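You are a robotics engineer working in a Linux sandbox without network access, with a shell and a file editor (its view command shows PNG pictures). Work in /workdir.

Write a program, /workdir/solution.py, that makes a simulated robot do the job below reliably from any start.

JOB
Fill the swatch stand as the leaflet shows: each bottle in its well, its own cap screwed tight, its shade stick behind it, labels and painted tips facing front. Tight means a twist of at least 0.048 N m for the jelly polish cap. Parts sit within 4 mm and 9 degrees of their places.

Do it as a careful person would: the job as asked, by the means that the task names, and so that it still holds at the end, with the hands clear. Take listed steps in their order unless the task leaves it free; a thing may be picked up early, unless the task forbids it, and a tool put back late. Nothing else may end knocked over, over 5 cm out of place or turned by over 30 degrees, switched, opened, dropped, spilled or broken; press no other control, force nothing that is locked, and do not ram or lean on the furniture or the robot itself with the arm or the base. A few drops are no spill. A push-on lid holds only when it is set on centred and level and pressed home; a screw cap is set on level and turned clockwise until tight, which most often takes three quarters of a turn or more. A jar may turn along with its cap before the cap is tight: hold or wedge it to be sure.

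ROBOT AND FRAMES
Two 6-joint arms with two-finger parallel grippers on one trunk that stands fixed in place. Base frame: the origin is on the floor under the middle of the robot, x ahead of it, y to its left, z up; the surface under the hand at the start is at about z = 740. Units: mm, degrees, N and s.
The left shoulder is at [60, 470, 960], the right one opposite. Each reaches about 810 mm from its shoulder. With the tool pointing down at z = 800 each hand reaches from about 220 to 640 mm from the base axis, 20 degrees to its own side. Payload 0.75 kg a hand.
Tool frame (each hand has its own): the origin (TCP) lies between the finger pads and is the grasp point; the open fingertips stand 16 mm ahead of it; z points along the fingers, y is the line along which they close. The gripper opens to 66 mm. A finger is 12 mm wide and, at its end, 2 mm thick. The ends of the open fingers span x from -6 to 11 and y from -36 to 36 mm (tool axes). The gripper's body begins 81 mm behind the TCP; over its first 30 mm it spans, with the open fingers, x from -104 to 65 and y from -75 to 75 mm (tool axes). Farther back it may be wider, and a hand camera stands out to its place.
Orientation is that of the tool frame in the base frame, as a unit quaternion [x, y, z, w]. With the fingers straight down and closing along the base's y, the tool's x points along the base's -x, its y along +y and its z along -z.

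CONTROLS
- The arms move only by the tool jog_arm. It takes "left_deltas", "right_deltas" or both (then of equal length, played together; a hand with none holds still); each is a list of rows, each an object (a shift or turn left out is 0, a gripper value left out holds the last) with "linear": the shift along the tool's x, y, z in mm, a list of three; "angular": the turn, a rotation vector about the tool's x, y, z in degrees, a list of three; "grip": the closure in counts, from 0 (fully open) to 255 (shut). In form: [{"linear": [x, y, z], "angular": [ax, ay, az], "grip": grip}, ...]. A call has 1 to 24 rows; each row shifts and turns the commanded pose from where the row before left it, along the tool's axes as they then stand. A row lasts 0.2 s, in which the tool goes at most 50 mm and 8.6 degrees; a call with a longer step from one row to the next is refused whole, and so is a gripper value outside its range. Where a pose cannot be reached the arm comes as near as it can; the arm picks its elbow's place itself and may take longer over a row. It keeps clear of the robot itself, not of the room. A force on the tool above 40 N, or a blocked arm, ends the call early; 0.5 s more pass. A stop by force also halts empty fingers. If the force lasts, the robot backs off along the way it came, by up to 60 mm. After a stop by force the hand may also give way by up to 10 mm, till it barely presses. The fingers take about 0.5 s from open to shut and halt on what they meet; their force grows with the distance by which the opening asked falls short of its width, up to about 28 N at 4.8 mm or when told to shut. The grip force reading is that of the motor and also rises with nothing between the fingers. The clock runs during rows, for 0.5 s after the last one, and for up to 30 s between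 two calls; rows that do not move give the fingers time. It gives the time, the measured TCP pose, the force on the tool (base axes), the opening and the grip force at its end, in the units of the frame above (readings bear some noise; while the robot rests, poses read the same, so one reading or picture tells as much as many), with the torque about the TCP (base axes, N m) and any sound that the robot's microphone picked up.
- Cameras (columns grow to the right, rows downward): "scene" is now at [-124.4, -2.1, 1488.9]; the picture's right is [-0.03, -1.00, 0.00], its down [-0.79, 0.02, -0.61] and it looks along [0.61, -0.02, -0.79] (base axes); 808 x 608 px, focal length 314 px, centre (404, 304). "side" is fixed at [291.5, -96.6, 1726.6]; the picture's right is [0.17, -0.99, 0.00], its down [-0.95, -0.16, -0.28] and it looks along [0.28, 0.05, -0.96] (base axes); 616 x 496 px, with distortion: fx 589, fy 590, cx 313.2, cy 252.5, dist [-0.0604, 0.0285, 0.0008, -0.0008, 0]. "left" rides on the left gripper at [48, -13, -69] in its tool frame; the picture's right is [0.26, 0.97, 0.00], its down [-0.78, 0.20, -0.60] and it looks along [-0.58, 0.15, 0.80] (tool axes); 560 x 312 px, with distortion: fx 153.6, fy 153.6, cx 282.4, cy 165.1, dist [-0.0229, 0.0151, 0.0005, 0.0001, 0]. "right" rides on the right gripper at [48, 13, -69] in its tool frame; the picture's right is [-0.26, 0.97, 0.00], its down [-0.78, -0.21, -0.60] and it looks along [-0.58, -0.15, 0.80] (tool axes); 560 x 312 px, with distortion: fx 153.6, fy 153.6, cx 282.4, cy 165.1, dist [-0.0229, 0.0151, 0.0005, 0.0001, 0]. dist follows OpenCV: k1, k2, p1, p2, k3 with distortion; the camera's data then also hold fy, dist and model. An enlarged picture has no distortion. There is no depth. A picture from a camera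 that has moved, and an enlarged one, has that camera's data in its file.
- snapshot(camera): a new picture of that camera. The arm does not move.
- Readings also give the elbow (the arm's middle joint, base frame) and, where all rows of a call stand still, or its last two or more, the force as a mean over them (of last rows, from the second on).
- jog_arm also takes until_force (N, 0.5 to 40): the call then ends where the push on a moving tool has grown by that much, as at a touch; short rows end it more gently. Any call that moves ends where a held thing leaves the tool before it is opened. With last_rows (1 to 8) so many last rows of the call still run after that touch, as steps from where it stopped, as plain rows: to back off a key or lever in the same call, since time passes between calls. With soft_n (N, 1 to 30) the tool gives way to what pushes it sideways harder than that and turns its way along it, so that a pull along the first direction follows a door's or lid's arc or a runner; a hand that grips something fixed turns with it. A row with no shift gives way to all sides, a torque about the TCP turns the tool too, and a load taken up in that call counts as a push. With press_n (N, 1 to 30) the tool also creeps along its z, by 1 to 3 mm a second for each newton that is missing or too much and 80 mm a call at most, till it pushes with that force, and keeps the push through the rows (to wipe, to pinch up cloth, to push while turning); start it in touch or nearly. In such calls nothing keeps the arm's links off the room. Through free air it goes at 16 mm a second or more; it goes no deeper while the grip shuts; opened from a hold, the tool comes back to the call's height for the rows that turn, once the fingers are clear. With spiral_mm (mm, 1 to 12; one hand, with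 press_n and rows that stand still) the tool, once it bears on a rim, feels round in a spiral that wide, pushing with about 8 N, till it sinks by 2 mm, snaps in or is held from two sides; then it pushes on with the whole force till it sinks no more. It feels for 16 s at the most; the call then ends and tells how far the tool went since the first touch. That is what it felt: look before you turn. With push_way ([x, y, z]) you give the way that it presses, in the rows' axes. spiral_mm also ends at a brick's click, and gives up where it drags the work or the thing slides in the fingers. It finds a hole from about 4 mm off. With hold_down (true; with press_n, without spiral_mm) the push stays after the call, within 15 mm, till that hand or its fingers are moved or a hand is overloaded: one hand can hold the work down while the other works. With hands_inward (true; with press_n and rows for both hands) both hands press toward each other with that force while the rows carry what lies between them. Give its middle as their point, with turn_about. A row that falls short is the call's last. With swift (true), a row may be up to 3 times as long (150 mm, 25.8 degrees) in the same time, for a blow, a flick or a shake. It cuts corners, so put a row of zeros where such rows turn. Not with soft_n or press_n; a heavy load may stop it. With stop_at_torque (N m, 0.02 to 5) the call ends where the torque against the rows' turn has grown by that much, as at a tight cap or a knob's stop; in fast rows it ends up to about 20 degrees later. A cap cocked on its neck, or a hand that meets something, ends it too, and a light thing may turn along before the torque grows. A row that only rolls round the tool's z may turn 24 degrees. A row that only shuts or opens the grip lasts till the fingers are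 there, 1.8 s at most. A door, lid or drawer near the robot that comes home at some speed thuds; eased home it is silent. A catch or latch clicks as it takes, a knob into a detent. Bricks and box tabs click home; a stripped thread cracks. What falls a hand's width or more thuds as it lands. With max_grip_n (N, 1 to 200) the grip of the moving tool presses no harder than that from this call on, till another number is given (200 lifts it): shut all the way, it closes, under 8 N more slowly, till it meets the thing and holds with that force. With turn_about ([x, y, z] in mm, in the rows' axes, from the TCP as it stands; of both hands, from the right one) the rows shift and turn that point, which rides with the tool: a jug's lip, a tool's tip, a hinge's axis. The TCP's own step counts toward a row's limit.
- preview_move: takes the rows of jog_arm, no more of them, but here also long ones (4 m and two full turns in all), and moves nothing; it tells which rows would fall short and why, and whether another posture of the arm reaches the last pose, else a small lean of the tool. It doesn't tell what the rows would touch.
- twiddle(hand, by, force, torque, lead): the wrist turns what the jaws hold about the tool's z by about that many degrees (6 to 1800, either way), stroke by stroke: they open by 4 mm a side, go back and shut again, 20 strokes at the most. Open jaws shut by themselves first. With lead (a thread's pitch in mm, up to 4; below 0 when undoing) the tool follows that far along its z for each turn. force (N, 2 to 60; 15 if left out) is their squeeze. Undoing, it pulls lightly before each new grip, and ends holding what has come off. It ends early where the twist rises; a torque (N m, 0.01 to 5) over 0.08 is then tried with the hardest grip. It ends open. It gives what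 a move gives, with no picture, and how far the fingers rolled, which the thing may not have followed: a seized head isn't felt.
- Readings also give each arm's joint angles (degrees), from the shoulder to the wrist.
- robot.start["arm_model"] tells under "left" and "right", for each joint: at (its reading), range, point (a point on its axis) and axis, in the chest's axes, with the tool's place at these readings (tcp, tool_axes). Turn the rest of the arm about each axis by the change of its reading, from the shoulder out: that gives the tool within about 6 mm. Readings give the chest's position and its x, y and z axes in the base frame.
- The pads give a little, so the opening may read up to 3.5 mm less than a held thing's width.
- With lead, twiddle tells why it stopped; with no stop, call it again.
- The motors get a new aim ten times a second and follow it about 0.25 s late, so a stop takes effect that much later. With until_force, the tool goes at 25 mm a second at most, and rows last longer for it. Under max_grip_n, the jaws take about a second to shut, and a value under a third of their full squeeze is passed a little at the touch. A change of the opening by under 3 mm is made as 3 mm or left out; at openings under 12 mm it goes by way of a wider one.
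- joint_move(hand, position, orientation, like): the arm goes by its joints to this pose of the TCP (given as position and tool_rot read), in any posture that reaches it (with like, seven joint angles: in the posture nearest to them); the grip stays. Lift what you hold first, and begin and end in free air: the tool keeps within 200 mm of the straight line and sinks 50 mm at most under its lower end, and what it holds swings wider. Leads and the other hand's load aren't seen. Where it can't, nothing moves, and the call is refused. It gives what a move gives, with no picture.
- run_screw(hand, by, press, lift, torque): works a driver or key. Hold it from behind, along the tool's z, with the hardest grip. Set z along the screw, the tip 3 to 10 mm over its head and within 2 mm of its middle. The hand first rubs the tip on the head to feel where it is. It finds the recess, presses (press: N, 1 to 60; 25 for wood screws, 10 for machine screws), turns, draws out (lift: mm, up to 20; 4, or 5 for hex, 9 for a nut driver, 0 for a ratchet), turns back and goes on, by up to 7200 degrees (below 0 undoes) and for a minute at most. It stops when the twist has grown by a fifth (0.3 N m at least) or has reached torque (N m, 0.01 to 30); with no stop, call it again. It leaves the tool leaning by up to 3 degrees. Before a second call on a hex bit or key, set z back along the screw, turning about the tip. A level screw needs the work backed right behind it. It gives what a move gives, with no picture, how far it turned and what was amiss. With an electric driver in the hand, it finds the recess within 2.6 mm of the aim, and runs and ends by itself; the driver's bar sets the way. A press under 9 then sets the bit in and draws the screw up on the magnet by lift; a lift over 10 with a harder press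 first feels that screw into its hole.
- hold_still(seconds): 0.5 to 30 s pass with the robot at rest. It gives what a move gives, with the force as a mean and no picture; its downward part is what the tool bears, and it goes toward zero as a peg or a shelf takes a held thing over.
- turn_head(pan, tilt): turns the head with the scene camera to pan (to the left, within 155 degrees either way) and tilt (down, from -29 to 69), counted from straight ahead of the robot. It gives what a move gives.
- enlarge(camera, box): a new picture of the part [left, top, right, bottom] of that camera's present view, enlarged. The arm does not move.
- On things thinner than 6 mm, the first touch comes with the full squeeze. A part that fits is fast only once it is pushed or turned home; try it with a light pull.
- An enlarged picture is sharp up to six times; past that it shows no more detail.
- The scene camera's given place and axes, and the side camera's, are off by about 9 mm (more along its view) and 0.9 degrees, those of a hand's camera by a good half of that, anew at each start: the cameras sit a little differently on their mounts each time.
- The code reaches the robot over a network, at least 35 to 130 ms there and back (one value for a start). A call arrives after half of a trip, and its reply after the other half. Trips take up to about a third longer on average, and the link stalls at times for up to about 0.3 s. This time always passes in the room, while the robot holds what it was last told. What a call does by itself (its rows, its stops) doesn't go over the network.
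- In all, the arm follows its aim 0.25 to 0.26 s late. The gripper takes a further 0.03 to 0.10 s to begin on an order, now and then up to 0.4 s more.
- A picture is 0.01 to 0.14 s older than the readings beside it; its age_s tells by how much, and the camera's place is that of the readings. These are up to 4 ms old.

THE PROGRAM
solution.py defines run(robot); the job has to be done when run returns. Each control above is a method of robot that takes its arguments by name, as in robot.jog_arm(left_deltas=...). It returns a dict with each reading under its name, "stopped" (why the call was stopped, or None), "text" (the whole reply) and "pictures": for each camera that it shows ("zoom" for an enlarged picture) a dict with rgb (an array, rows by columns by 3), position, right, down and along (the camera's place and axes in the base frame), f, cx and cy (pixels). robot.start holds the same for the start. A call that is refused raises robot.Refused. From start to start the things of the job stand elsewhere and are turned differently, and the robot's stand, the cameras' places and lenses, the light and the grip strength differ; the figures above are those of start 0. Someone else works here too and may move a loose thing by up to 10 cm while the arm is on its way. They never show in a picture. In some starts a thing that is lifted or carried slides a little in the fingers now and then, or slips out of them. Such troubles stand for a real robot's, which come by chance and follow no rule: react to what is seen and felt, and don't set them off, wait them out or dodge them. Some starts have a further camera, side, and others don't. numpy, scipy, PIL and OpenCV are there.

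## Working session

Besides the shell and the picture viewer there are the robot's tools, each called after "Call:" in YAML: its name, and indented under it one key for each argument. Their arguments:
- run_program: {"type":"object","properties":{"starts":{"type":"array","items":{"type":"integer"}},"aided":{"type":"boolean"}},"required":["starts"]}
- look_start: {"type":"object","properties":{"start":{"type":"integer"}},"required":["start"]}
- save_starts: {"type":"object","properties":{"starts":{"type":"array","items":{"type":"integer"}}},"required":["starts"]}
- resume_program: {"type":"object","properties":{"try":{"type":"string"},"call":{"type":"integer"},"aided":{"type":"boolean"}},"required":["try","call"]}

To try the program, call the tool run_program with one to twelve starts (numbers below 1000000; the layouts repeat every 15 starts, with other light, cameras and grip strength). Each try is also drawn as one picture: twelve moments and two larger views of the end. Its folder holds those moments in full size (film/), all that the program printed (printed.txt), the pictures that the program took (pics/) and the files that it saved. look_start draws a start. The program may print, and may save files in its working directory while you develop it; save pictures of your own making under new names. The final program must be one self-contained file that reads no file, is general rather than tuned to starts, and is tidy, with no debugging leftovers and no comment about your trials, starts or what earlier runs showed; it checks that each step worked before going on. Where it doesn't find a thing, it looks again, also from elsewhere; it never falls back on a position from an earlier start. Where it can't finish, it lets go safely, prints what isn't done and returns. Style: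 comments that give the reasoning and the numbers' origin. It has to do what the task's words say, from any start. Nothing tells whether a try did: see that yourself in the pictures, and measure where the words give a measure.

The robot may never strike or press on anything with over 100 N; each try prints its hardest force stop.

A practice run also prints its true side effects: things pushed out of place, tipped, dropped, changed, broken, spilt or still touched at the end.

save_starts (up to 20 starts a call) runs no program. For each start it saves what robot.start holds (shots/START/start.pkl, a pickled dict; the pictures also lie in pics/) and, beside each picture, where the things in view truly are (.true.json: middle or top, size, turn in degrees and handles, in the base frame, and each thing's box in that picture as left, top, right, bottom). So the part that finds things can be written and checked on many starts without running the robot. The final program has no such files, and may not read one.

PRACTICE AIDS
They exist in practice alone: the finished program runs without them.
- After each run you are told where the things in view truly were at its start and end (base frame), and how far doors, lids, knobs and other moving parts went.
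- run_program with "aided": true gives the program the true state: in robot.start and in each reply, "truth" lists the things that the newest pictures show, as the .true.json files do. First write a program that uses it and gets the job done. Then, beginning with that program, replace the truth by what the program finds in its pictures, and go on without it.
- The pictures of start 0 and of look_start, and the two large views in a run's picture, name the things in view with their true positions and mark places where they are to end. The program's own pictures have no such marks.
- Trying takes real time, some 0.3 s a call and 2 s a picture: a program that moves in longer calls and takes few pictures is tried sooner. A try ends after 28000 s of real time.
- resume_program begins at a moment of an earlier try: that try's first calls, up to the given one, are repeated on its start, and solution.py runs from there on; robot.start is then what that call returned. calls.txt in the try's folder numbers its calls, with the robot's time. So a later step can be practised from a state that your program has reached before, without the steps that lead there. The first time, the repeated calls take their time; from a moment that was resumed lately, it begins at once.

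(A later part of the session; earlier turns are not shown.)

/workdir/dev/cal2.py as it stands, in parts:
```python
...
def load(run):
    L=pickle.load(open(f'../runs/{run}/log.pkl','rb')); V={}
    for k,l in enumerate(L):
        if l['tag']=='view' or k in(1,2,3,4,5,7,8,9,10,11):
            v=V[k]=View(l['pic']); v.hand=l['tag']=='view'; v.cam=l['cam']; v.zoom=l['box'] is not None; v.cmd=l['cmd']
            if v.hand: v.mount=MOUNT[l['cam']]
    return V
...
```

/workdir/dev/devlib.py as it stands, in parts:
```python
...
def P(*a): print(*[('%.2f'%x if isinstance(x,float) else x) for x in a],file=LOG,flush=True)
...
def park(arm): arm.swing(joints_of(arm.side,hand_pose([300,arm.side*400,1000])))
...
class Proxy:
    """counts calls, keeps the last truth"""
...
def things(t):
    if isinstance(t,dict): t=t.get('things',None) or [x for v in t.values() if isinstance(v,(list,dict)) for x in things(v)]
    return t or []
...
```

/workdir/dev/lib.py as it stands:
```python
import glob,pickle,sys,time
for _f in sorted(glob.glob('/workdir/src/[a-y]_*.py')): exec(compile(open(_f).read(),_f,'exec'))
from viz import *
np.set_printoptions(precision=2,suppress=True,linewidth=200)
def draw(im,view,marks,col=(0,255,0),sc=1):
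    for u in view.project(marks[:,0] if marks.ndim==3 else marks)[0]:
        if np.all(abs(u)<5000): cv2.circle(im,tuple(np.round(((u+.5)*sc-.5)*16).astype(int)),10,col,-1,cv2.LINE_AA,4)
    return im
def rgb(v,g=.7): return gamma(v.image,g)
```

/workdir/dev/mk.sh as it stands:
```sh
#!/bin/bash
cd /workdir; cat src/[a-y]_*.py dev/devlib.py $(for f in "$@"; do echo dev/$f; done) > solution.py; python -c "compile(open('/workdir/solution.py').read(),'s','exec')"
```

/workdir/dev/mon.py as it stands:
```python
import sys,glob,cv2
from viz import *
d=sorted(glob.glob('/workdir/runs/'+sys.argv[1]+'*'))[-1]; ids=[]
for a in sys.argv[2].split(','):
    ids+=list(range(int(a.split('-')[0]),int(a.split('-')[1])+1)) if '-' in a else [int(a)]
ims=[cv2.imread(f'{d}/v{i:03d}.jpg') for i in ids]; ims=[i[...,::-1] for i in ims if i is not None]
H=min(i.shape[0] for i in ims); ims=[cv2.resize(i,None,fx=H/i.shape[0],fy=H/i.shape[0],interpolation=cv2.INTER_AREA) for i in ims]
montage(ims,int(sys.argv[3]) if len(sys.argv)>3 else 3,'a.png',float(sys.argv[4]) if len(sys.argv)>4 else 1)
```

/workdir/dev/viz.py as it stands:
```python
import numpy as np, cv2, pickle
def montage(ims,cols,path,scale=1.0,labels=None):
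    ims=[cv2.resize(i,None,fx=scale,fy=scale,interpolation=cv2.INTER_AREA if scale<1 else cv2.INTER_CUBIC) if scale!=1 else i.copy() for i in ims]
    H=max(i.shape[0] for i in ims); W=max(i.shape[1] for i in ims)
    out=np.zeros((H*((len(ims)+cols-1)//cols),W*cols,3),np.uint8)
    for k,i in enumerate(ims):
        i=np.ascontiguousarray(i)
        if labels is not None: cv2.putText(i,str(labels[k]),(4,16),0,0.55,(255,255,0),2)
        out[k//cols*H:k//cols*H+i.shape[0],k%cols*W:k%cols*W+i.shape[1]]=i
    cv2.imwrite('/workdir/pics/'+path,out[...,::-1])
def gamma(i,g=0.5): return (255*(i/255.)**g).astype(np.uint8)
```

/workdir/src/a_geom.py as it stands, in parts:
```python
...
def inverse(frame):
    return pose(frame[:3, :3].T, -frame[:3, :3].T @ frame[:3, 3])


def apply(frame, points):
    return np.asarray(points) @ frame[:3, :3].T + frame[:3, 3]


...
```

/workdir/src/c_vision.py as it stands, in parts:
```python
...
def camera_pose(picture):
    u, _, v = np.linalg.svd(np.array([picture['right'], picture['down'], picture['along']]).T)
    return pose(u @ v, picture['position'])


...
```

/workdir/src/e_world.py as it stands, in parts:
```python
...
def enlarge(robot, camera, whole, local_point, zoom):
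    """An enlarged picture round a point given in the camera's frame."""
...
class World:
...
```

```bash
cd /workdir; cat runs/014_start2/out.txt | cut -c1-200; tail -1 runs/014_start17/out.txt
```

```text
scene 0.97 [ -0.6   0.1   0.5 -20.4   2.6   6.8]
right mount 1.00 [ 0.3 -1.4 -0.6  1.5  3.3  6.7]
 view 1 0.90 [-2.4 -1.2 -0.3  3.2 -2.4  0.5] bias [-0.   0.1  0.  -2.9  0.4  1. ] local [-0. -0. -0. -0.  0.  0.]
 view 2 0.93 [-0.2 -0.8 -0.7  1.4 -2.3 -0.6] bias [-0.  -0.2 -1.  -2.7  1.7  0.7] local [-0.  -0.3 -0.  -0.3 -0.5 -0.4]
 view 3 0.92 [ 0.7  0.4 -0.  -1.4  1.  -0.2] bias [ 0.  -0.5 -0.8 -2.5  1.9  1. ] local [ 0.5  0.1 -0.1 -0.8  0.3 -0.1]
 view 4 0.90 [-0.3 -0.3  0.2  1.8 -0.5  0.1] bias [ 0.  -0.3 -1.2 -2.6  2.1  1.3] local [-0.  -0.1  0.1  0.4 -0.2 -0.1]
PICK stick 03 Ice right reserve 5.51
  see 5 pre kit 1.00 [ 0.2  0.3  0.1  0.   0.8 -0.5] | part 0.76 [ 0.1  0.9  0.   0.8 -0.3  0.3] sd [0.2 1.2 2.  0.6 0.1 0.3] at [  84.6 -281.2  -21.8    0.1   -1.4    0. ]
  see 6 at kit 1.00 [ 0.   0.1 -0.   0.2  0.  -0.1] | part 0.63 [ 0.1 -0.1  0.  -0.2  0.1 -0. ] sd [0.2 0.7 1.  0.4 0.1 0.2] at [  84.4 -280.9  -21.8    0.3   -1.5    0. ]
  err [ 0.4 -0.5  0.1  0.2 -0.4 -0.1]
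  shut 9.90 33.60 [ 0.4 -0.5 -0.   0.2 -1.1 -0.2]
  see 7 shut kit 1.00 [-0.   0.1 -0.   0.1 -0.2 -0. ] | part 0.62 [ 0.7 -0.8  0.1 -0.8 -0.7  0.6] sd [0.3 2.1 1.5 0.9 0.1 0.4] at [  84.1 -280.9  -22.     1.    -2.2   -0. ]
  see 8 lifted kit 1.00 [ 0.2 -0.1  0.1  1.1  0.7  0.3] | part 0.70 [-0.2 -0.3  0.1 -0.8 -0.   0.3] sd [0.1 0.6 1.3 0.8 0.1 0.4] at [  83.6 -280.6    8.8    0.7   -2.3    0.3]
{'centre': [614.0, -329.0, 829.0], 'yaw': -90.0, 'tilt': 3, 'foot_top_z': [779.0, 879.0]}
  see 9 over kit 0.95 [-0.4 -0.1  0.5  1.   1.  -0.5] | part 0.73 [-0.1 -1.4  0.   0.3 -0.   0.3] sd [0.2 0.6 0.5 0.6 0.1 0.3] at [45.3 19.8 11.3 -1.5 -1.   0.4]
  see 10 hover kit 0.95 [-0.1  0.   0.1  0.  -0.  -0.5] | part 0.72 [ 0.4 -0.2  0.  -0.3  0.2  0. ] sd [0.1 0.5 0.5 0.6 0.1 0.2] at [44.2 21.9 -0.1  0.2  0.1 -1. ]
  see 11 hover kit 0.95 [-0.  -0.   0.   0.1 -0.1 -0. ] | part 0.71 [ 0.   0.7  0.  -0.4 -0.1  0.1] sd [0.2 1.1 0.5 0.6 0.1 0.3] at [42.8 22.8 -1.  -0.3  1.  -0.1]
  see 12 hover kit 0.96 [-0.  -0.   0.   0.1 -0.2 -0.2] | part 0.69 [-0.2 -0.4  0.  -0.1 -0.1  0.2] sd [0.1 0.5 0.5 0.6 0.1 0.3] at [45.  23.1  1.5 -0.1 -0.4  0.3]
{'centre': [579.0, -26.0, 821.0], 'yaw': -91.0, 'tilt': 1, 'foot_top_z': [771.0, 871.0]}
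  push 1 [ 0.2 -0.4 -0.1  2.6 -0.5  2.8] [-4.4, -5.1, 2.9]
  push 4 [ 0.1 -0.6 -0.   2.7 -0.2  2.8] [-1.7, -1.9, 5.0]
  see 14 in kit 0.97 [-0.  -0.   0.   0.1 -0.1  0.2] | part 0.72 [-0.   0.4  0.  -0.1  0.   0.1] sd [0.1 0.5 0.5 0.6 0.1 0.3] at [46.5 22.9  2.1  0.1 -0.3 -0.1]
{'centre': [580.0, -26.0, 822.0], 'yaw': -91.0, 'tilt': 0, 'foot_top_z': [772.0, 872.0]}
  see 16 hover kit 0.96 [-0.   0.   0.1 -0.1  0.  -0.3] | part 0.69 [-0.2  0.1  0.  -0.2 -0.1  0.2] sd [0.1 0.5 0.5 0.6 0.1 0.3] at [44.  22.5  1.2 -0.1  0.  -0.1]
  see 17 hover kit 0.95 [-0.  -0.   0.   0.1 -0.1  0.1] | part 0.71 [-0.  -0.1  0.  -0.2  0.   0.1] sd [0.1 0.5 0.5 0.6 0.1 0.3] at [44.1 22.6  1.3 -0.  -0.1 -0.2]
  see 18 hover kit 0.96 [-0.  -0.  -0.   0.  -0.  -0.1] | part 0.71 [-0.   0.   0.  -0.1  0.   0.1] sd [0.1 0.5 0.5 0.6 0.1 0.3] at [44.1 22.7  1.5 -0.1 -0.2 -0.2]
{'centre': [578.0, -26.0, 821.0], 'yaw': -91.0, 'tilt': 1, 'foot_top_z': [771.0, 871.0]}
  push 1 [ 0.1 -0.1 -0.   0.5  0.3  1.9] [-5.0, -4.5, 3.5]
  push 4 [-0.   0.  -0.  -0.2  0.2 -5.8] [1.0, 1.8, 0.8]
  see 20 in kit 0.94 [-0.   0.   0.  -0.2 -0.1 -0.3] | part 0.69 [-0.2  0.9  0.  -0.2 -0.1 -0.2] sd [0.2 1.1 0.5 0.6 0.1 0.3] at [42.9 22.8 -7.1 -0.2  1.  -0.1]
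{'centre': [578.0, -26.0, 813.0], 'yaw': -91.0, 'tilt': 2, 'foot_top_z': [763.0, 863.0]}
  push 10 [ -0.2   0.3   0.1  -1.2   0.2 -13.1] [1.9, 0.5, 1.8]
  push 14 [ -0.1   0.3  -0.   -1.3  -0.4 -15.2] [-1.5, -0.8, 3.9]
  push 18 [ -0.3   0.2   0.   -0.9  -0.4 -15.3] [-3.3, -3.3, 4.4]
  push 22 [ -0.1  -0.2   0.2   1.    0.4 -15.5] [-3.6, 0.6, 6.9]
  see 22 left kit 0.91 [-0.  -0.   0.1 -0.   0.1  0. ] | part 0.65 [-0.1  0.8  0.1 -0.4 -0.5 -0.7] sd [0.3 1.3 1.5 0.6 0.1 0.5] at [ 44.5  22.9 -16.2  -0.2   0.6   0.4]
{'centre': [578.0, -26.0, 804.0], 'yaw': -90.0, 'tilt': 2, 'foot_top_z': [754.0, 854.0]}
PICK stick 06 Reef right reserve 16.40
  see 23 pre kit 0.93 [ 0.2 -0.1 -0.   2.1  1.  -1.6] | part 0.59 [ 0.  -0.4 -0.  -0.3 -0.3 -0.1] sd [0.2 1.  2.  0.5 0.1 0.4] at [  84.8 -238.3  -22.     0.    -2.7   -0. ]
  see 24 at kit 0.93 [-0.   0.  -0.   0.7  0.3 -0.5] | part 0.63 [ 0.1 -0.  -0.   0.1  0.   0. ] sd [0.2 0.6 1.  0.3 0.1 0.2] at [  84.9 -238.2  -22.     0.1   -2.7   -0. ]
  err [ 0.1  0.3 -0.5  0.  -0.2  1.1]
  shut 9.90 33.00 [ 0.1  0.3  0.1 -0.1  0.6  0.6]
  see 25 shut kit 0.91 [-0.   0.  -0.   0.2  0.1 -0. ] | part 0.55 [-0.6 -0.6 -0.1  0.6  0.5  0.2] sd [0.3 2.  1.5 0.8 0.1 0.9] at [  85.5 -238.3  -22.3   -0.5   -3.1   -0.3]
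  see 26 lifted kit 0.83 [ 0.1 -0.   0.   0.2  0.4 -0.2] | part 0.68 [-0.2 -1.2 -0.   0.2 -0.   0.6] sd [0.2 0.5 1.4 0.8 0.1 0.8] at [  86.8 -238.    10.2   -0.5   -4.3   -0.5]
{'centre': [614.0, -286.0, 832.0], 'yaw': -90.0, 'tilt': 3, 'foot_top_z': [781.0, 882.0]}
  see 27 over kit 0.92 [-0.2 -0.1 -0.   0.1  0.4  0.5] | part 0.68 [ 0.4  0.2  0.  -0.4  0.3 -0.3] sd [0.2 0.4 0.5 0.5 0.1 0.5] at [  45.1 -115.8   15.8    0.2   -0.1   -0.1]
  see 28 hover kit 0.89 [-0.1 -0.  -0.  -0.1  0.  -0.1] | part 0.74 [ 0.  -0.2  0.  -0.1 -0.   0. ] sd [0.2 0.3 0.5 0.5 0.1 0.4] at [  44.4 -115.3    1.     0.1   -0.3   -0. ]
{'centre': [577.0, -164.0, 821.0], 'yaw': -89.0, 'tilt': 1, 'foot_top_z': [771.0, 871.0]}
  push 1 [-0.1 -0.4 -0.4  1.5 -0.5 -0.8] [-3.6, -2.2, 1.1]
  push 4 [-0.3  0.1 -0.4  0.5 -1.4 -5.3] [-2.1, 0.5, 0.7]
  see 30 in kit 0.87 [-0.  -0.   0.  -0.1 -0.  -0. ] | part 0.69 [ 0.6 -0.1  0.  -0.3  0.4 -0. ] sd [0.2 1.  0.5 0.5 0.1 0.5] at [  44.7 -115.5   -5.9    0.3   -0.1   -0.5]
{'centre': [577.0, -164.0, 814.0], 'yaw': -90.0, 'tilt': 2, 'foot_top_z': [764.0, 864.0]}
  push 10 [  0.1   0.1  -0.6   0.6   0.3 -10.7] [-2.6, -2.0, -0.2]
  push 14 [  0.1   0.1  -0.6   0.7   0.3 -10.7] [1.2, 1.0, 0.5]
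  push 18 [  0.1  -0.1  -0.2   1.6   0.8 -15.8] [-0.1, 0.7, 5.7]
  push 22 [  0.1  -0.7  -0.3   4.    1.  -15.8] [-2.0, 0.1, 9.5]
  see 32 left kit 0.87 [-0.  -0.   0.1  0.1  0.4 -0.6] | part 0.84 [-0.1 -0.1 -0.1 -1.6 -0.9 -5.9] sd [0.2 0.9 1.4 0.5 0.1 0.9] at [  47.3 -115.   -21.7   -0.    -0.9   -0.4]
{'centre': [575.0, -163.0, 804.0], 'yaw': -90.0, 'tilt': 1, 'foot_top_z': [754.0, 854.0]}
PICK stick 01 Snow right reserve 6.87
  see 33 pre kit 0.83 [ 0.  -0.   0.   0.6 -0.2 -0.1] | part 0.84 [ 0.1  0.2 -0.   0.1 -0.5  0.2] sd [0.2 1.  1.9 0.5 0.1 0.3] at [  84.5 -195.4  -21.9    0.1   -2.1   -0. ]
  see 34 at kit 0.89 [-0.1  0.1 -0.1  0.5 -0.3 -0.4] | part 0.67 [-0.2 -0.2 -0.  -0.3  0.2 -0.1] sd [0.2 0.7 1.  0.4 0.1 0.2] at [  84.4 -195.3  -21.9   -0.1   -2.2   -0. ]
  err [ 0.4  0.3 -0.3  0.3 -0.1 -1.3]
  shut 9.90 33.00 [ 0.1  0.1  0.1  0.5 -0.2 -0.4]
  see 35 shut kit 0.90 [-0.1  0.  -0.1  0.2  0.2 -0.1] | part 0.62 [-0.3 -1.5  0.  -0.1 -0.1 -0.1] sd [0.3 1.9 1.5 0.8 0.1 0.5] at [  85.9 -195.6  -23.    -0.4   -3.8   -0.1]
  see 36 lifted kit 0.84 [ 0.  -0.1  0.   0.2  0.2 -0. ] | part 0.71 [-0.4  0.1 -0.  -0.4 -0.2  1.1] sd [0.1 0.5 1.3 0.7 0.1 0.4] at [  84.1 -194.8   10.8   -0.4   -3.7   -0.1]
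{'centre': [613.0, -243.0, 832.0], 'yaw': -90.0, 'tilt': 3, 'foot_top_z': [782.0, 882.0]}
  see 37 over kit 0.82 [-0.2 -0.2  0.2  0.4  0.  -0.2] | part 0.75 [-0.  -0.7  0.  -0.1  0.1 -0. ] sd [0.2 0.5 0.5 0.6 0.1 0.4] at [ 47.1 -24.7  14.4  -0.4  -1.3   0. ]
  see 38 hover kit 0.78 [-0.   0.  -0.  -0.2 -0.2  0. ] | part 0.73 [ 0.1  0.1  0.  -0.2  0.   0.4] sd [0.1 0.4 0.5 0.5 0.1 0.3] at [ 44.4 -22.9   3.2   0.    0.1  -0.3]
{'centre': [578.0, -71.0, 824.0], 'yaw': -90.0, 'tilt': 2, 'foot_top_z': [774.0, 874.0]}
  push 1 [ 0.1  0.2 -0.3 -0.4  0.   0.4] [0.2, 1.0, 1.1]
  push 4 [ 0.1  0.2 -0.3 -0.2  0.1 -2.8] [0.6, 0.5, 0.7]
  see 40 in kit 0.73 [-0.   0.   0.   0.1  0.   0.1] | part 0.75 [ 0.1  0.3 -0.  -0.3  0.   0.3] sd [0.2 1.  0.5 0.5 0.1 0.3] at [ 43.6 -22.9  -3.1   0.2   0.5  -0.5]
{'centre': [578.0, -71.0, 817.0], 'yaw': -91.0, 'tilt': 2, 'foot_top_z': [767.0, 867.0]}
  push 10 [ 0.3  0.1 -0.1  0.1  0.6 -9.1] [-0.2, 0.3, 1.7]
  push 14 [ -0.1   0.1   0.1  -1.   -0.2 -14.2] [-2.1, -3.8, 1.1]
  push 18 [ -0.   -0.1   0.2   0.2   0.6 -15.8] [-4.1, -2.5, 3.7]
  push 22 [  0.   -0.3   0.1   0.8   0.8 -15.9] [-2.8, -1.2, 6.0]
  see 42 left kit 0.80 [-0.   0.   0.   0.4  0.2 -0. ] | part 0.70 [-0.4  0.3  0.2 -0.2 -0.6 -1.2] sd [0.2 1.2 1.4 0.5 0.1 0.6] at [ 45.  -23.1 -17.   -0.3   0.    0.2]
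{'centre': [579.0, -71.0, 804.0], 'yaw': -90.0, 'tilt': 3, 'foot_top_z': [754.0, 854.0]}
time 295.45
time 297.49
```

```bash
cd /workdir; cat runs/014_start17/out.txt | grep -v "^  see" | cut -c1-160; cd dev; python mon.py 014_start2 6,8,12,13,14,15,24,26,28,29,32,43 3
```

```text
scene 0.96 [ -0.   -1.   -0.7  -8.3 -11.2  11.9]
right mount 1.00 [-0.2 -1.7  0.   1.  -3.5  0.9]
 view 1 0.87 [-2.4 -1.3 -0.4  2.7 -2.5  0.7] bias [-0.   0.1  0.  -3.   0.4  1.2] local [-0. -0. -0. -0.  0.  0.]
 view 2 0.88 [-0.2 -0.7 -0.7  1.3 -2.  -1.2] bias [-0.  -0.1 -1.1 -2.7  1.6  0.8] local [-0.  -0.3 -0.  -0.2 -0.4 -0.6]
 view 3 0.85 [ 0.8  0.4 -0.  -0.1  0.7 -0.2] bias [ 0.  -0.2 -1.1 -2.4  1.8  1.1] local [ 0.5  0.1 -0.  -0.2  0.2 -0.3]
 view 4 0.85 [-0.3 -0.1  0.2  0.7  0.1  0.2] bias [ 0.  -0.2 -1.2 -2.5  1.9  1.2] local [-0.  -0.1  0.1  0.2  0.1 -0. ]
PICK stick 03 Ice right reserve 5.63
  err [ 0.   0.1 -0.1 -0.2  0.1 -0.2]
  shut 9.90 33.10 [-0.3 -0.   0.6  0.3  0.9 -0.2]
{'centre': [617.0, -329.0, 832.0], 'yaw': -90.0, 'tilt': 2, 'foot_top_z': [782.0, 882.0]}
{'centre': [579.0, -26.0, 823.0], 'yaw': -90.0, 'tilt': 2, 'foot_top_z': [773.0, 873.0]}
  push 1 [-0.3 -0.2  0.1  0.1 -1.4  0.2] [-1.5, -0.8, 2.3]
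  push 4 [-0.  -0.1  0.1 -0.8  1.1 -2.6] [-3.3, -3.7, 1.6]
{'centre': [579.0, -25.0, 817.0], 'yaw': -90.0, 'tilt': 2, 'foot_top_z': [767.0, 867.0]}
  push 10 [ 0.2  0.2 -0.1 -1.3  0.4 -8.9] [-0.7, 0.4, 1.7]
  push 14 [  0.4   0.   -0.1  -0.7   0.7 -12.6] [-3.9, -2.8, 0.7]
  push 18 [  0.1  -0.1   0.2  -0.4   0.8 -15.8] [-2.6, -2.8, 0.7]
  push 22 [  0.4  -0.5  -0.    1.1   1.3 -15.8] [-4.3, -2.9, 3.6]
{'centre': [580.0, -25.0, 804.0], 'yaw': -90.0, 'tilt': 3, 'foot_top_z': [754.0, 854.0]}
PICK stick 06 Reef right reserve 16.49
  err [ 0.2 -0.   0.   0.3 -0.2  1.1]
  shut 9.90 32.80 [ 0.3 -0.3 -0.2 -0.1 -0.6  1.3]
{'centre': [616.0, -286.0, 833.0], 'yaw': -90.0, 'tilt': 3, 'foot_top_z': [783.0, 884.0]}
{'centre': [578.0, -164.0, 823.0], 'yaw': -90.0, 'tilt': 1, 'foot_top_z': [773.0, 873.0]}
  push 1 [-0.1 -0.2 -0.   0.2 -0.6 -4.1] [-5.7, -2.9, 0.1]
  push 4 [-0.1 -0.  -0.   0.1 -0.5 -6.2] [-2.4, -1.4, 1.8]
{'centre': [578.0, -164.0, 815.0], 'yaw': -90.0, 'tilt': 1, 'foot_top_z': [765.0, 865.0]}
  push 10 [ -0.2   0.3   0.3  -0.8   0.1 -13. ] [1.4, 1.2, 1.7]
  push 14 [ -0.   -0.1   0.1  -0.2   0.4 -14.3] [4.6, 2.9, -0.7]
  push 18 [ -0.   -0.1   0.1   0.3   0.3 -17.4] [-2.3, -1.2, 3.9]
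  push 22 [  0.2  -0.7   0.2   2.4   1.1 -17.6] [-2.6, -1.7, 8.0]
{'centre': [579.0, -163.0, 804.0], 'yaw': -90.0, 'tilt': 2, 'foot_top_z': [754.0, 854.0]}
PICK stick 01 Snow right reserve 6.65
  err [ 0.4  0.2 -0.2  0.1 -0.4  0.2]
  shut 9.90 33.30 [ 0.3 -0.1 -0.2  0.  -0.2  1.4]
{'centre': [615.0, -241.0, 833.0], 'yaw': -90.0, 'tilt': 4, 'foot_top_z': [783.0, 883.0]}
{'centre': [578.0, -71.0, 826.0], 'yaw': -90.0, 'tilt': 1, 'foot_top_z': [776.0, 876.0]}
  push 1 [ 0.1  0.2 -0.3 -0.5 -0.7 -0.5] [1.6, 0.8, 0.8]
  push 4 [ 0.2  0.  -0.4 -0.2  0.3 -2.1] [1.3, 0.8, 0.8]
{'centre': [578.0, -72.0, 819.0], 'yaw': -90.0, 'tilt': 1, 'foot_top_z': [769.0, 869.0]}
{'centre': [579.0, -71.0, 823.0], 'yaw': -90.0, 'tilt': 1, 'foot_top_z': [773.0, 873.0]}
  push 1 [ 0.1  0.2 -0.2 -0.6 -0.1 -1.8] [1.3, 1.9, -0.1]
  push 4 [ 0.2  0.2 -0.1 -0.5  0.1 -4.1] [0.8, 0.0, 0.7]
{'centre': [578.0, -72.0, 817.0], 'yaw': -90.0, 'tilt': 1, 'foot_top_z': [767.0, 867.0]}
  push 10 [ 0.5  0.3  0.2 -1.5  1.3 -9.3] [1.0, 0.6, 1.5]
  push 14 [  0.1  -0.1   0.2   0.    1.6 -12.7] [-4.2, -4.7, 0.9]
  push 18 [  0.2  -0.1   0.1   0.4   1.3 -16.8] [1.1, 2.2, 4.3]
  push 22 [  0.2  -0.6   0.    1.7   1.6 -16.8] [0.3, 1.2, 7.2]
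{'centre': [580.0, -71.0, 804.0], 'yaw': -90.0, 'tilt': 3, 'foot_top_z': [754.0, 854.0]}
time 297.49
```

View /workdir/pics/a.png

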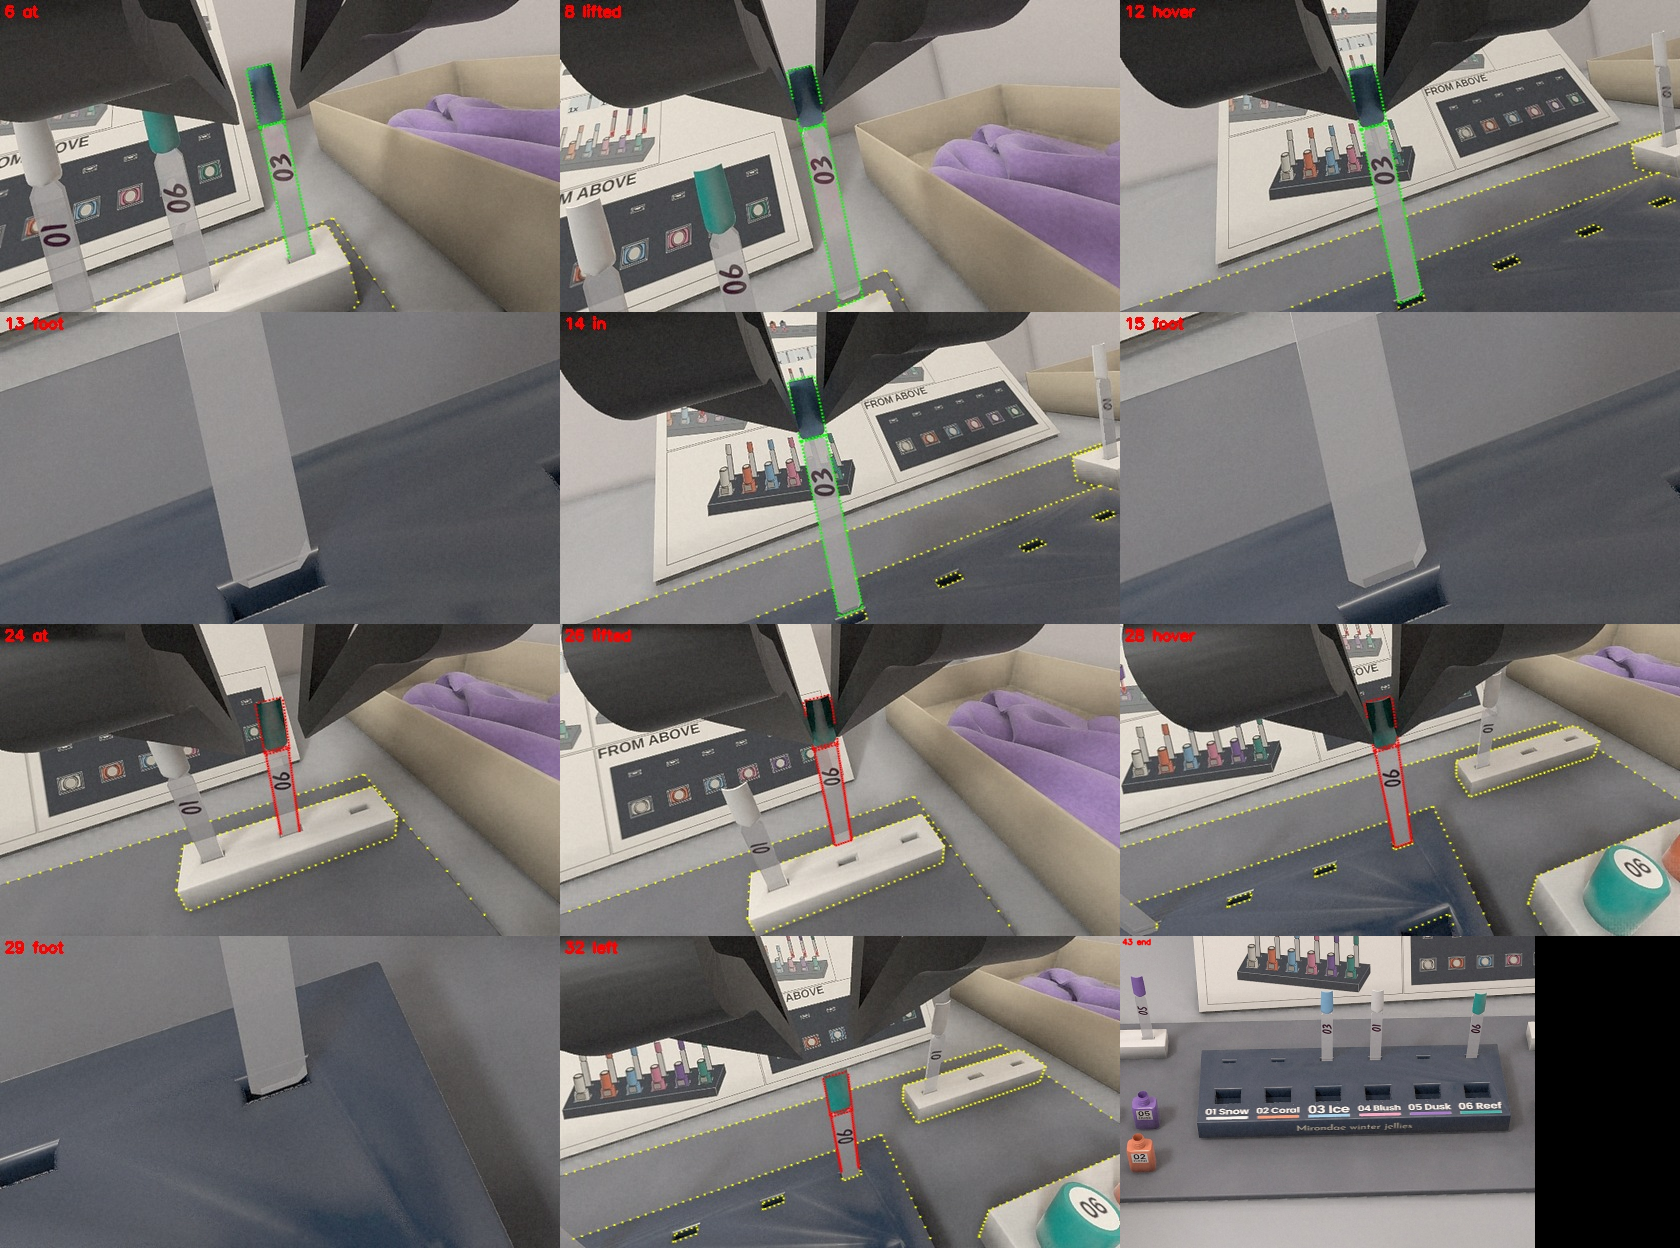

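```bash
cd /workdir/dev; ls ../runs/014_start2/film; cat > cmp.py <<'E'
from lib import *
for run in ('014_start2','014_start17'):
    fs=sorted(glob.glob(f'../runs/{run}/v*.pkl')); a,b=[pickle.load(open(f,'rb')) for f in (fs[0],fs[-1])]
    s=b['f']/a['f']; M=np.array([[s,0,b['c'][0]-s*a['c'][0]],[0,s,b['c'][1]-s*a['c'][1]]])
    A=cv2.warpAffine(a['rgb'],M,b['rgb'].shape[1::-1],flags=cv2.INTER_CUBIC); B=cv2.GaussianBlur(b['rgb'],(0,0),1)
    d=np.dstack([A.mean(2),B.mean(2),B.mean(2)]); d=(255*(d/255)**.6).astype(np.uint8)
    ims=[d] if run=='014_start2' else ims+[d]
montage(ims,2,'a.png')
E
python cmp.py; sed -n 1,400p ../runs/014_start2/calls.txt | awk 'NR%10==0' | tr '\n' ';'
```

```text
00_0s.png
01_15s.png
02_29s.png
03_49s.png
04_69s.png
05_86s.png
06_97s.png
07_115s.png
08_137s.png
09_166s.png
10_187s.png
11_213s.png
10 15.1 s enlarge;20 32.4 s jog_arm;30 51.0 s jog_arm;40 63.5 s jog_arm;50 78.4 s jog_arm;60 88.7 s jog_arm;70 97.5 s jog_arm;80 105.1 s enlarge;90 118.4 s jog_arm;100 134.0 s jog_arm;110 147.4 s jog_arm;120 156.0 s jog_arm;130 172.4 s jog_arm;140 185.7 s jog_arm;150 195.3 s jog_arm;160 212.7 s enlarge;
```

View /workdir/pics/a.png

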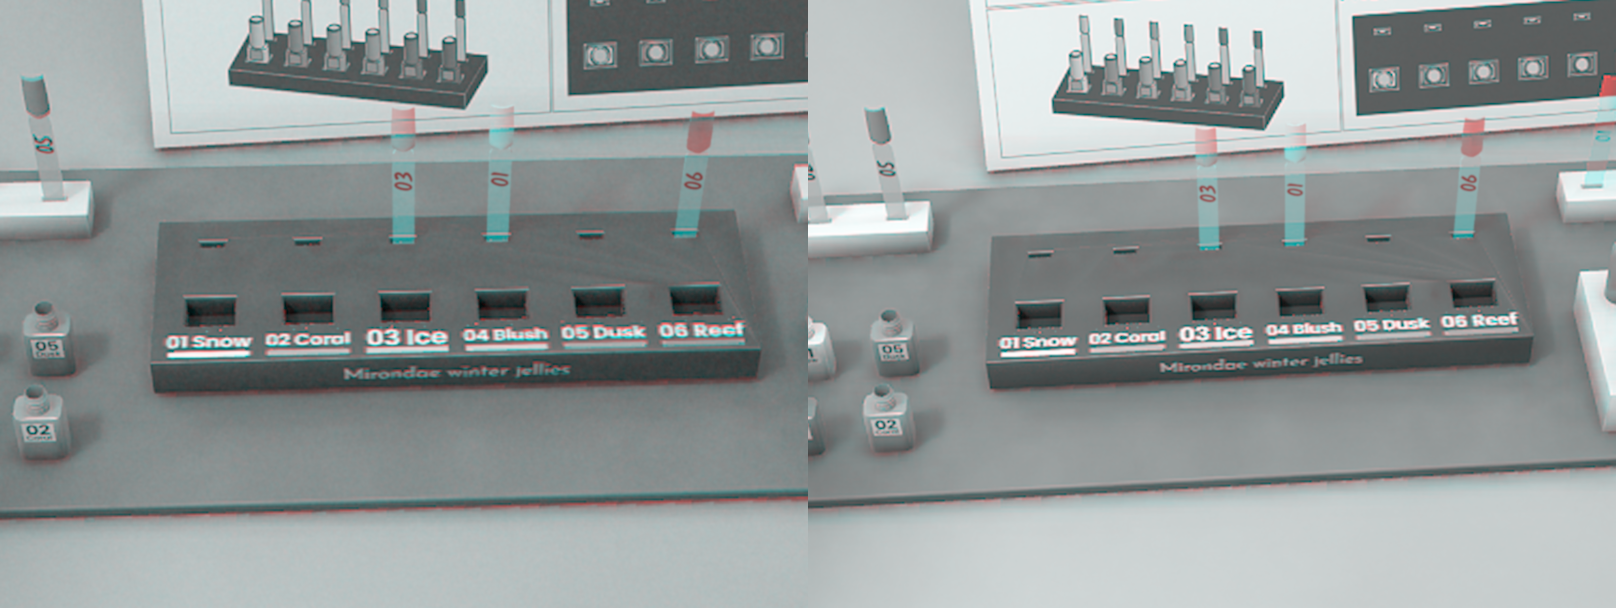

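View /workdir/runs/014_start2/film.png

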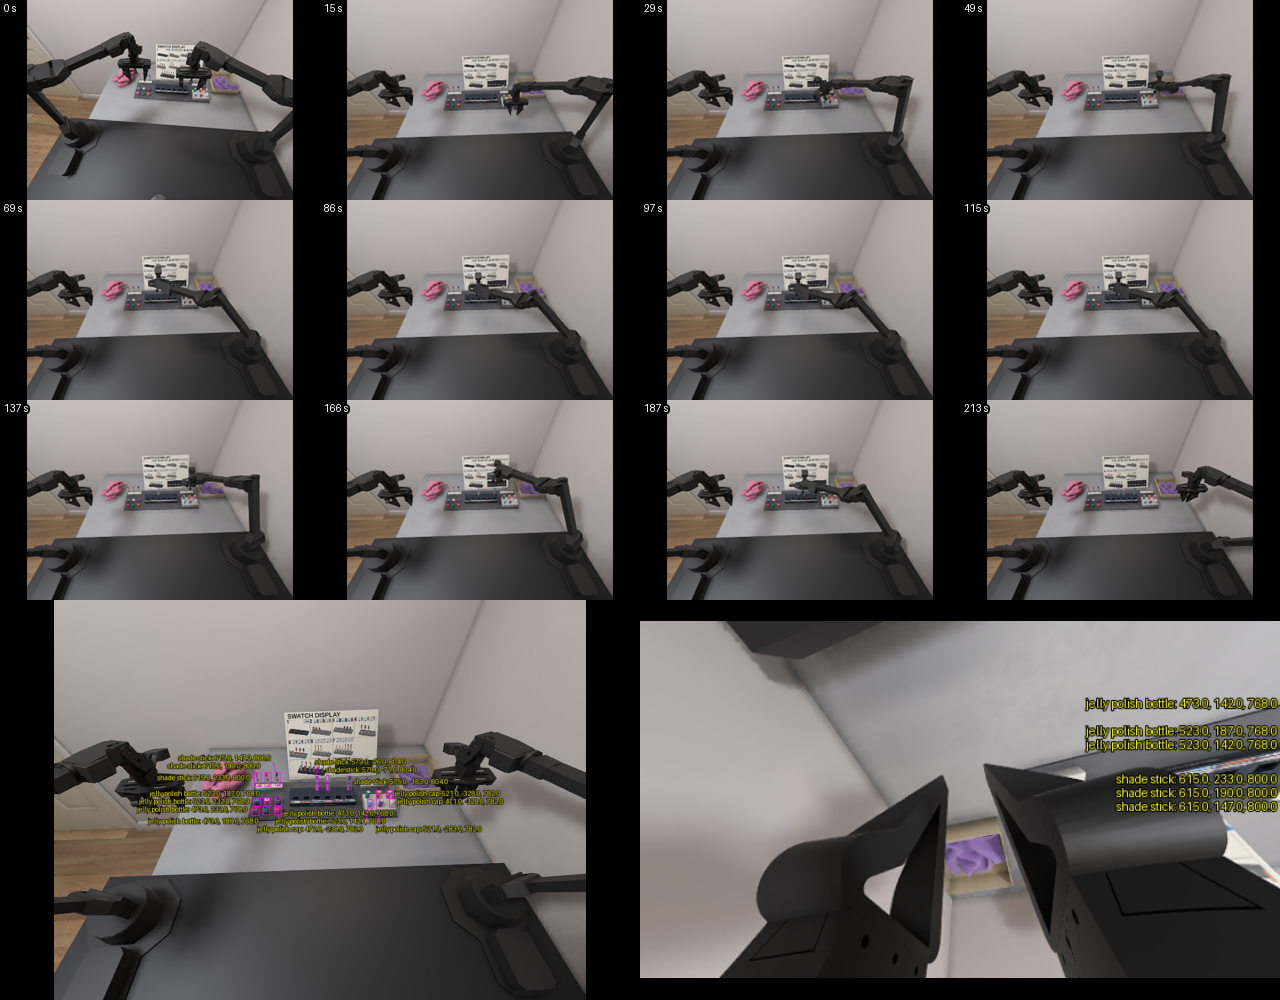

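```bash
cd /workdir; cat > dev/e12.py <<'E'
def run(robot):
    robot=Proxy(robot); w=World(robot)
    for a in w.arms: park(a)
    robot.turn_head(pan=0,tilt=48)
    whole=robot.snapshot(camera='scene')['pictures']['scene']; head=camera_pose(whole); out={'whole':whole,'truth':things(robot.truth)}
    for name,pt,z in (('wide',(540,0,750),2),('kit',(550,-50,760),2.8),('L',(560,160,770),5),('M',(560,-50,770),5),('R',(560,-290,770),5)):
        out[name]=enlarge(robot,'scene',whole,apply(inverse(head),pt),z)
    pickle.dump(out,open('scene.pkl','wb')); P('time',time.time()-T0)
E
dev/mk.sh e12.py; python - <<'E'
import pickle
d=pickle.load(open('/workdir/shots/0/start.pkl','rb'))
for j in d['arm_model']['left']['joints'] if 'joints' in d['arm_model']['left'] else [d['arm_model']['left']]: print(j)
E
```

```text
{'at': [59.62, 8.55, 0.0, 76.66, 0.04, 95.54, 59.55], 'range': [[-175.0, 175.0], [-104.0, 70.0], [0.0, 0.0], [2.0, 178.0], [-175.0, 175.0], [-105.0, 126.0], [-175.0, 175.0]], 'point': [[60.0, 470.0, -48.1], [60.0, 470.0, 0.0], [60.0, 470.0, 0.0], [112.3, 380.7, 287.8], [213.1, 208.8, 304.5], [263.5, 122.8, 312.9], [262.7, 124.0, 208.2]], 'axis': [[0.0, 0.0, -1.0], [0.8627, 0.5057, 0.0], [0.0, 0.0, 0.0], [0.8627, 0.5057, 0.0], [-0.5039, 0.8597, -0.0836], [0.8628, 0.5056, -0.0007], [0.0072, -0.0109, 0.9999]], 'slides': [False, False, False, False, False, False, False], 'tcp': [262.1, 125.0, 113.2], 'tool_axes': [[-1.0, 0.0005, 0.0064], [0.0006, 0.9999, 0.0109], [-0.0064, 0.0109, -0.9999]]}
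```

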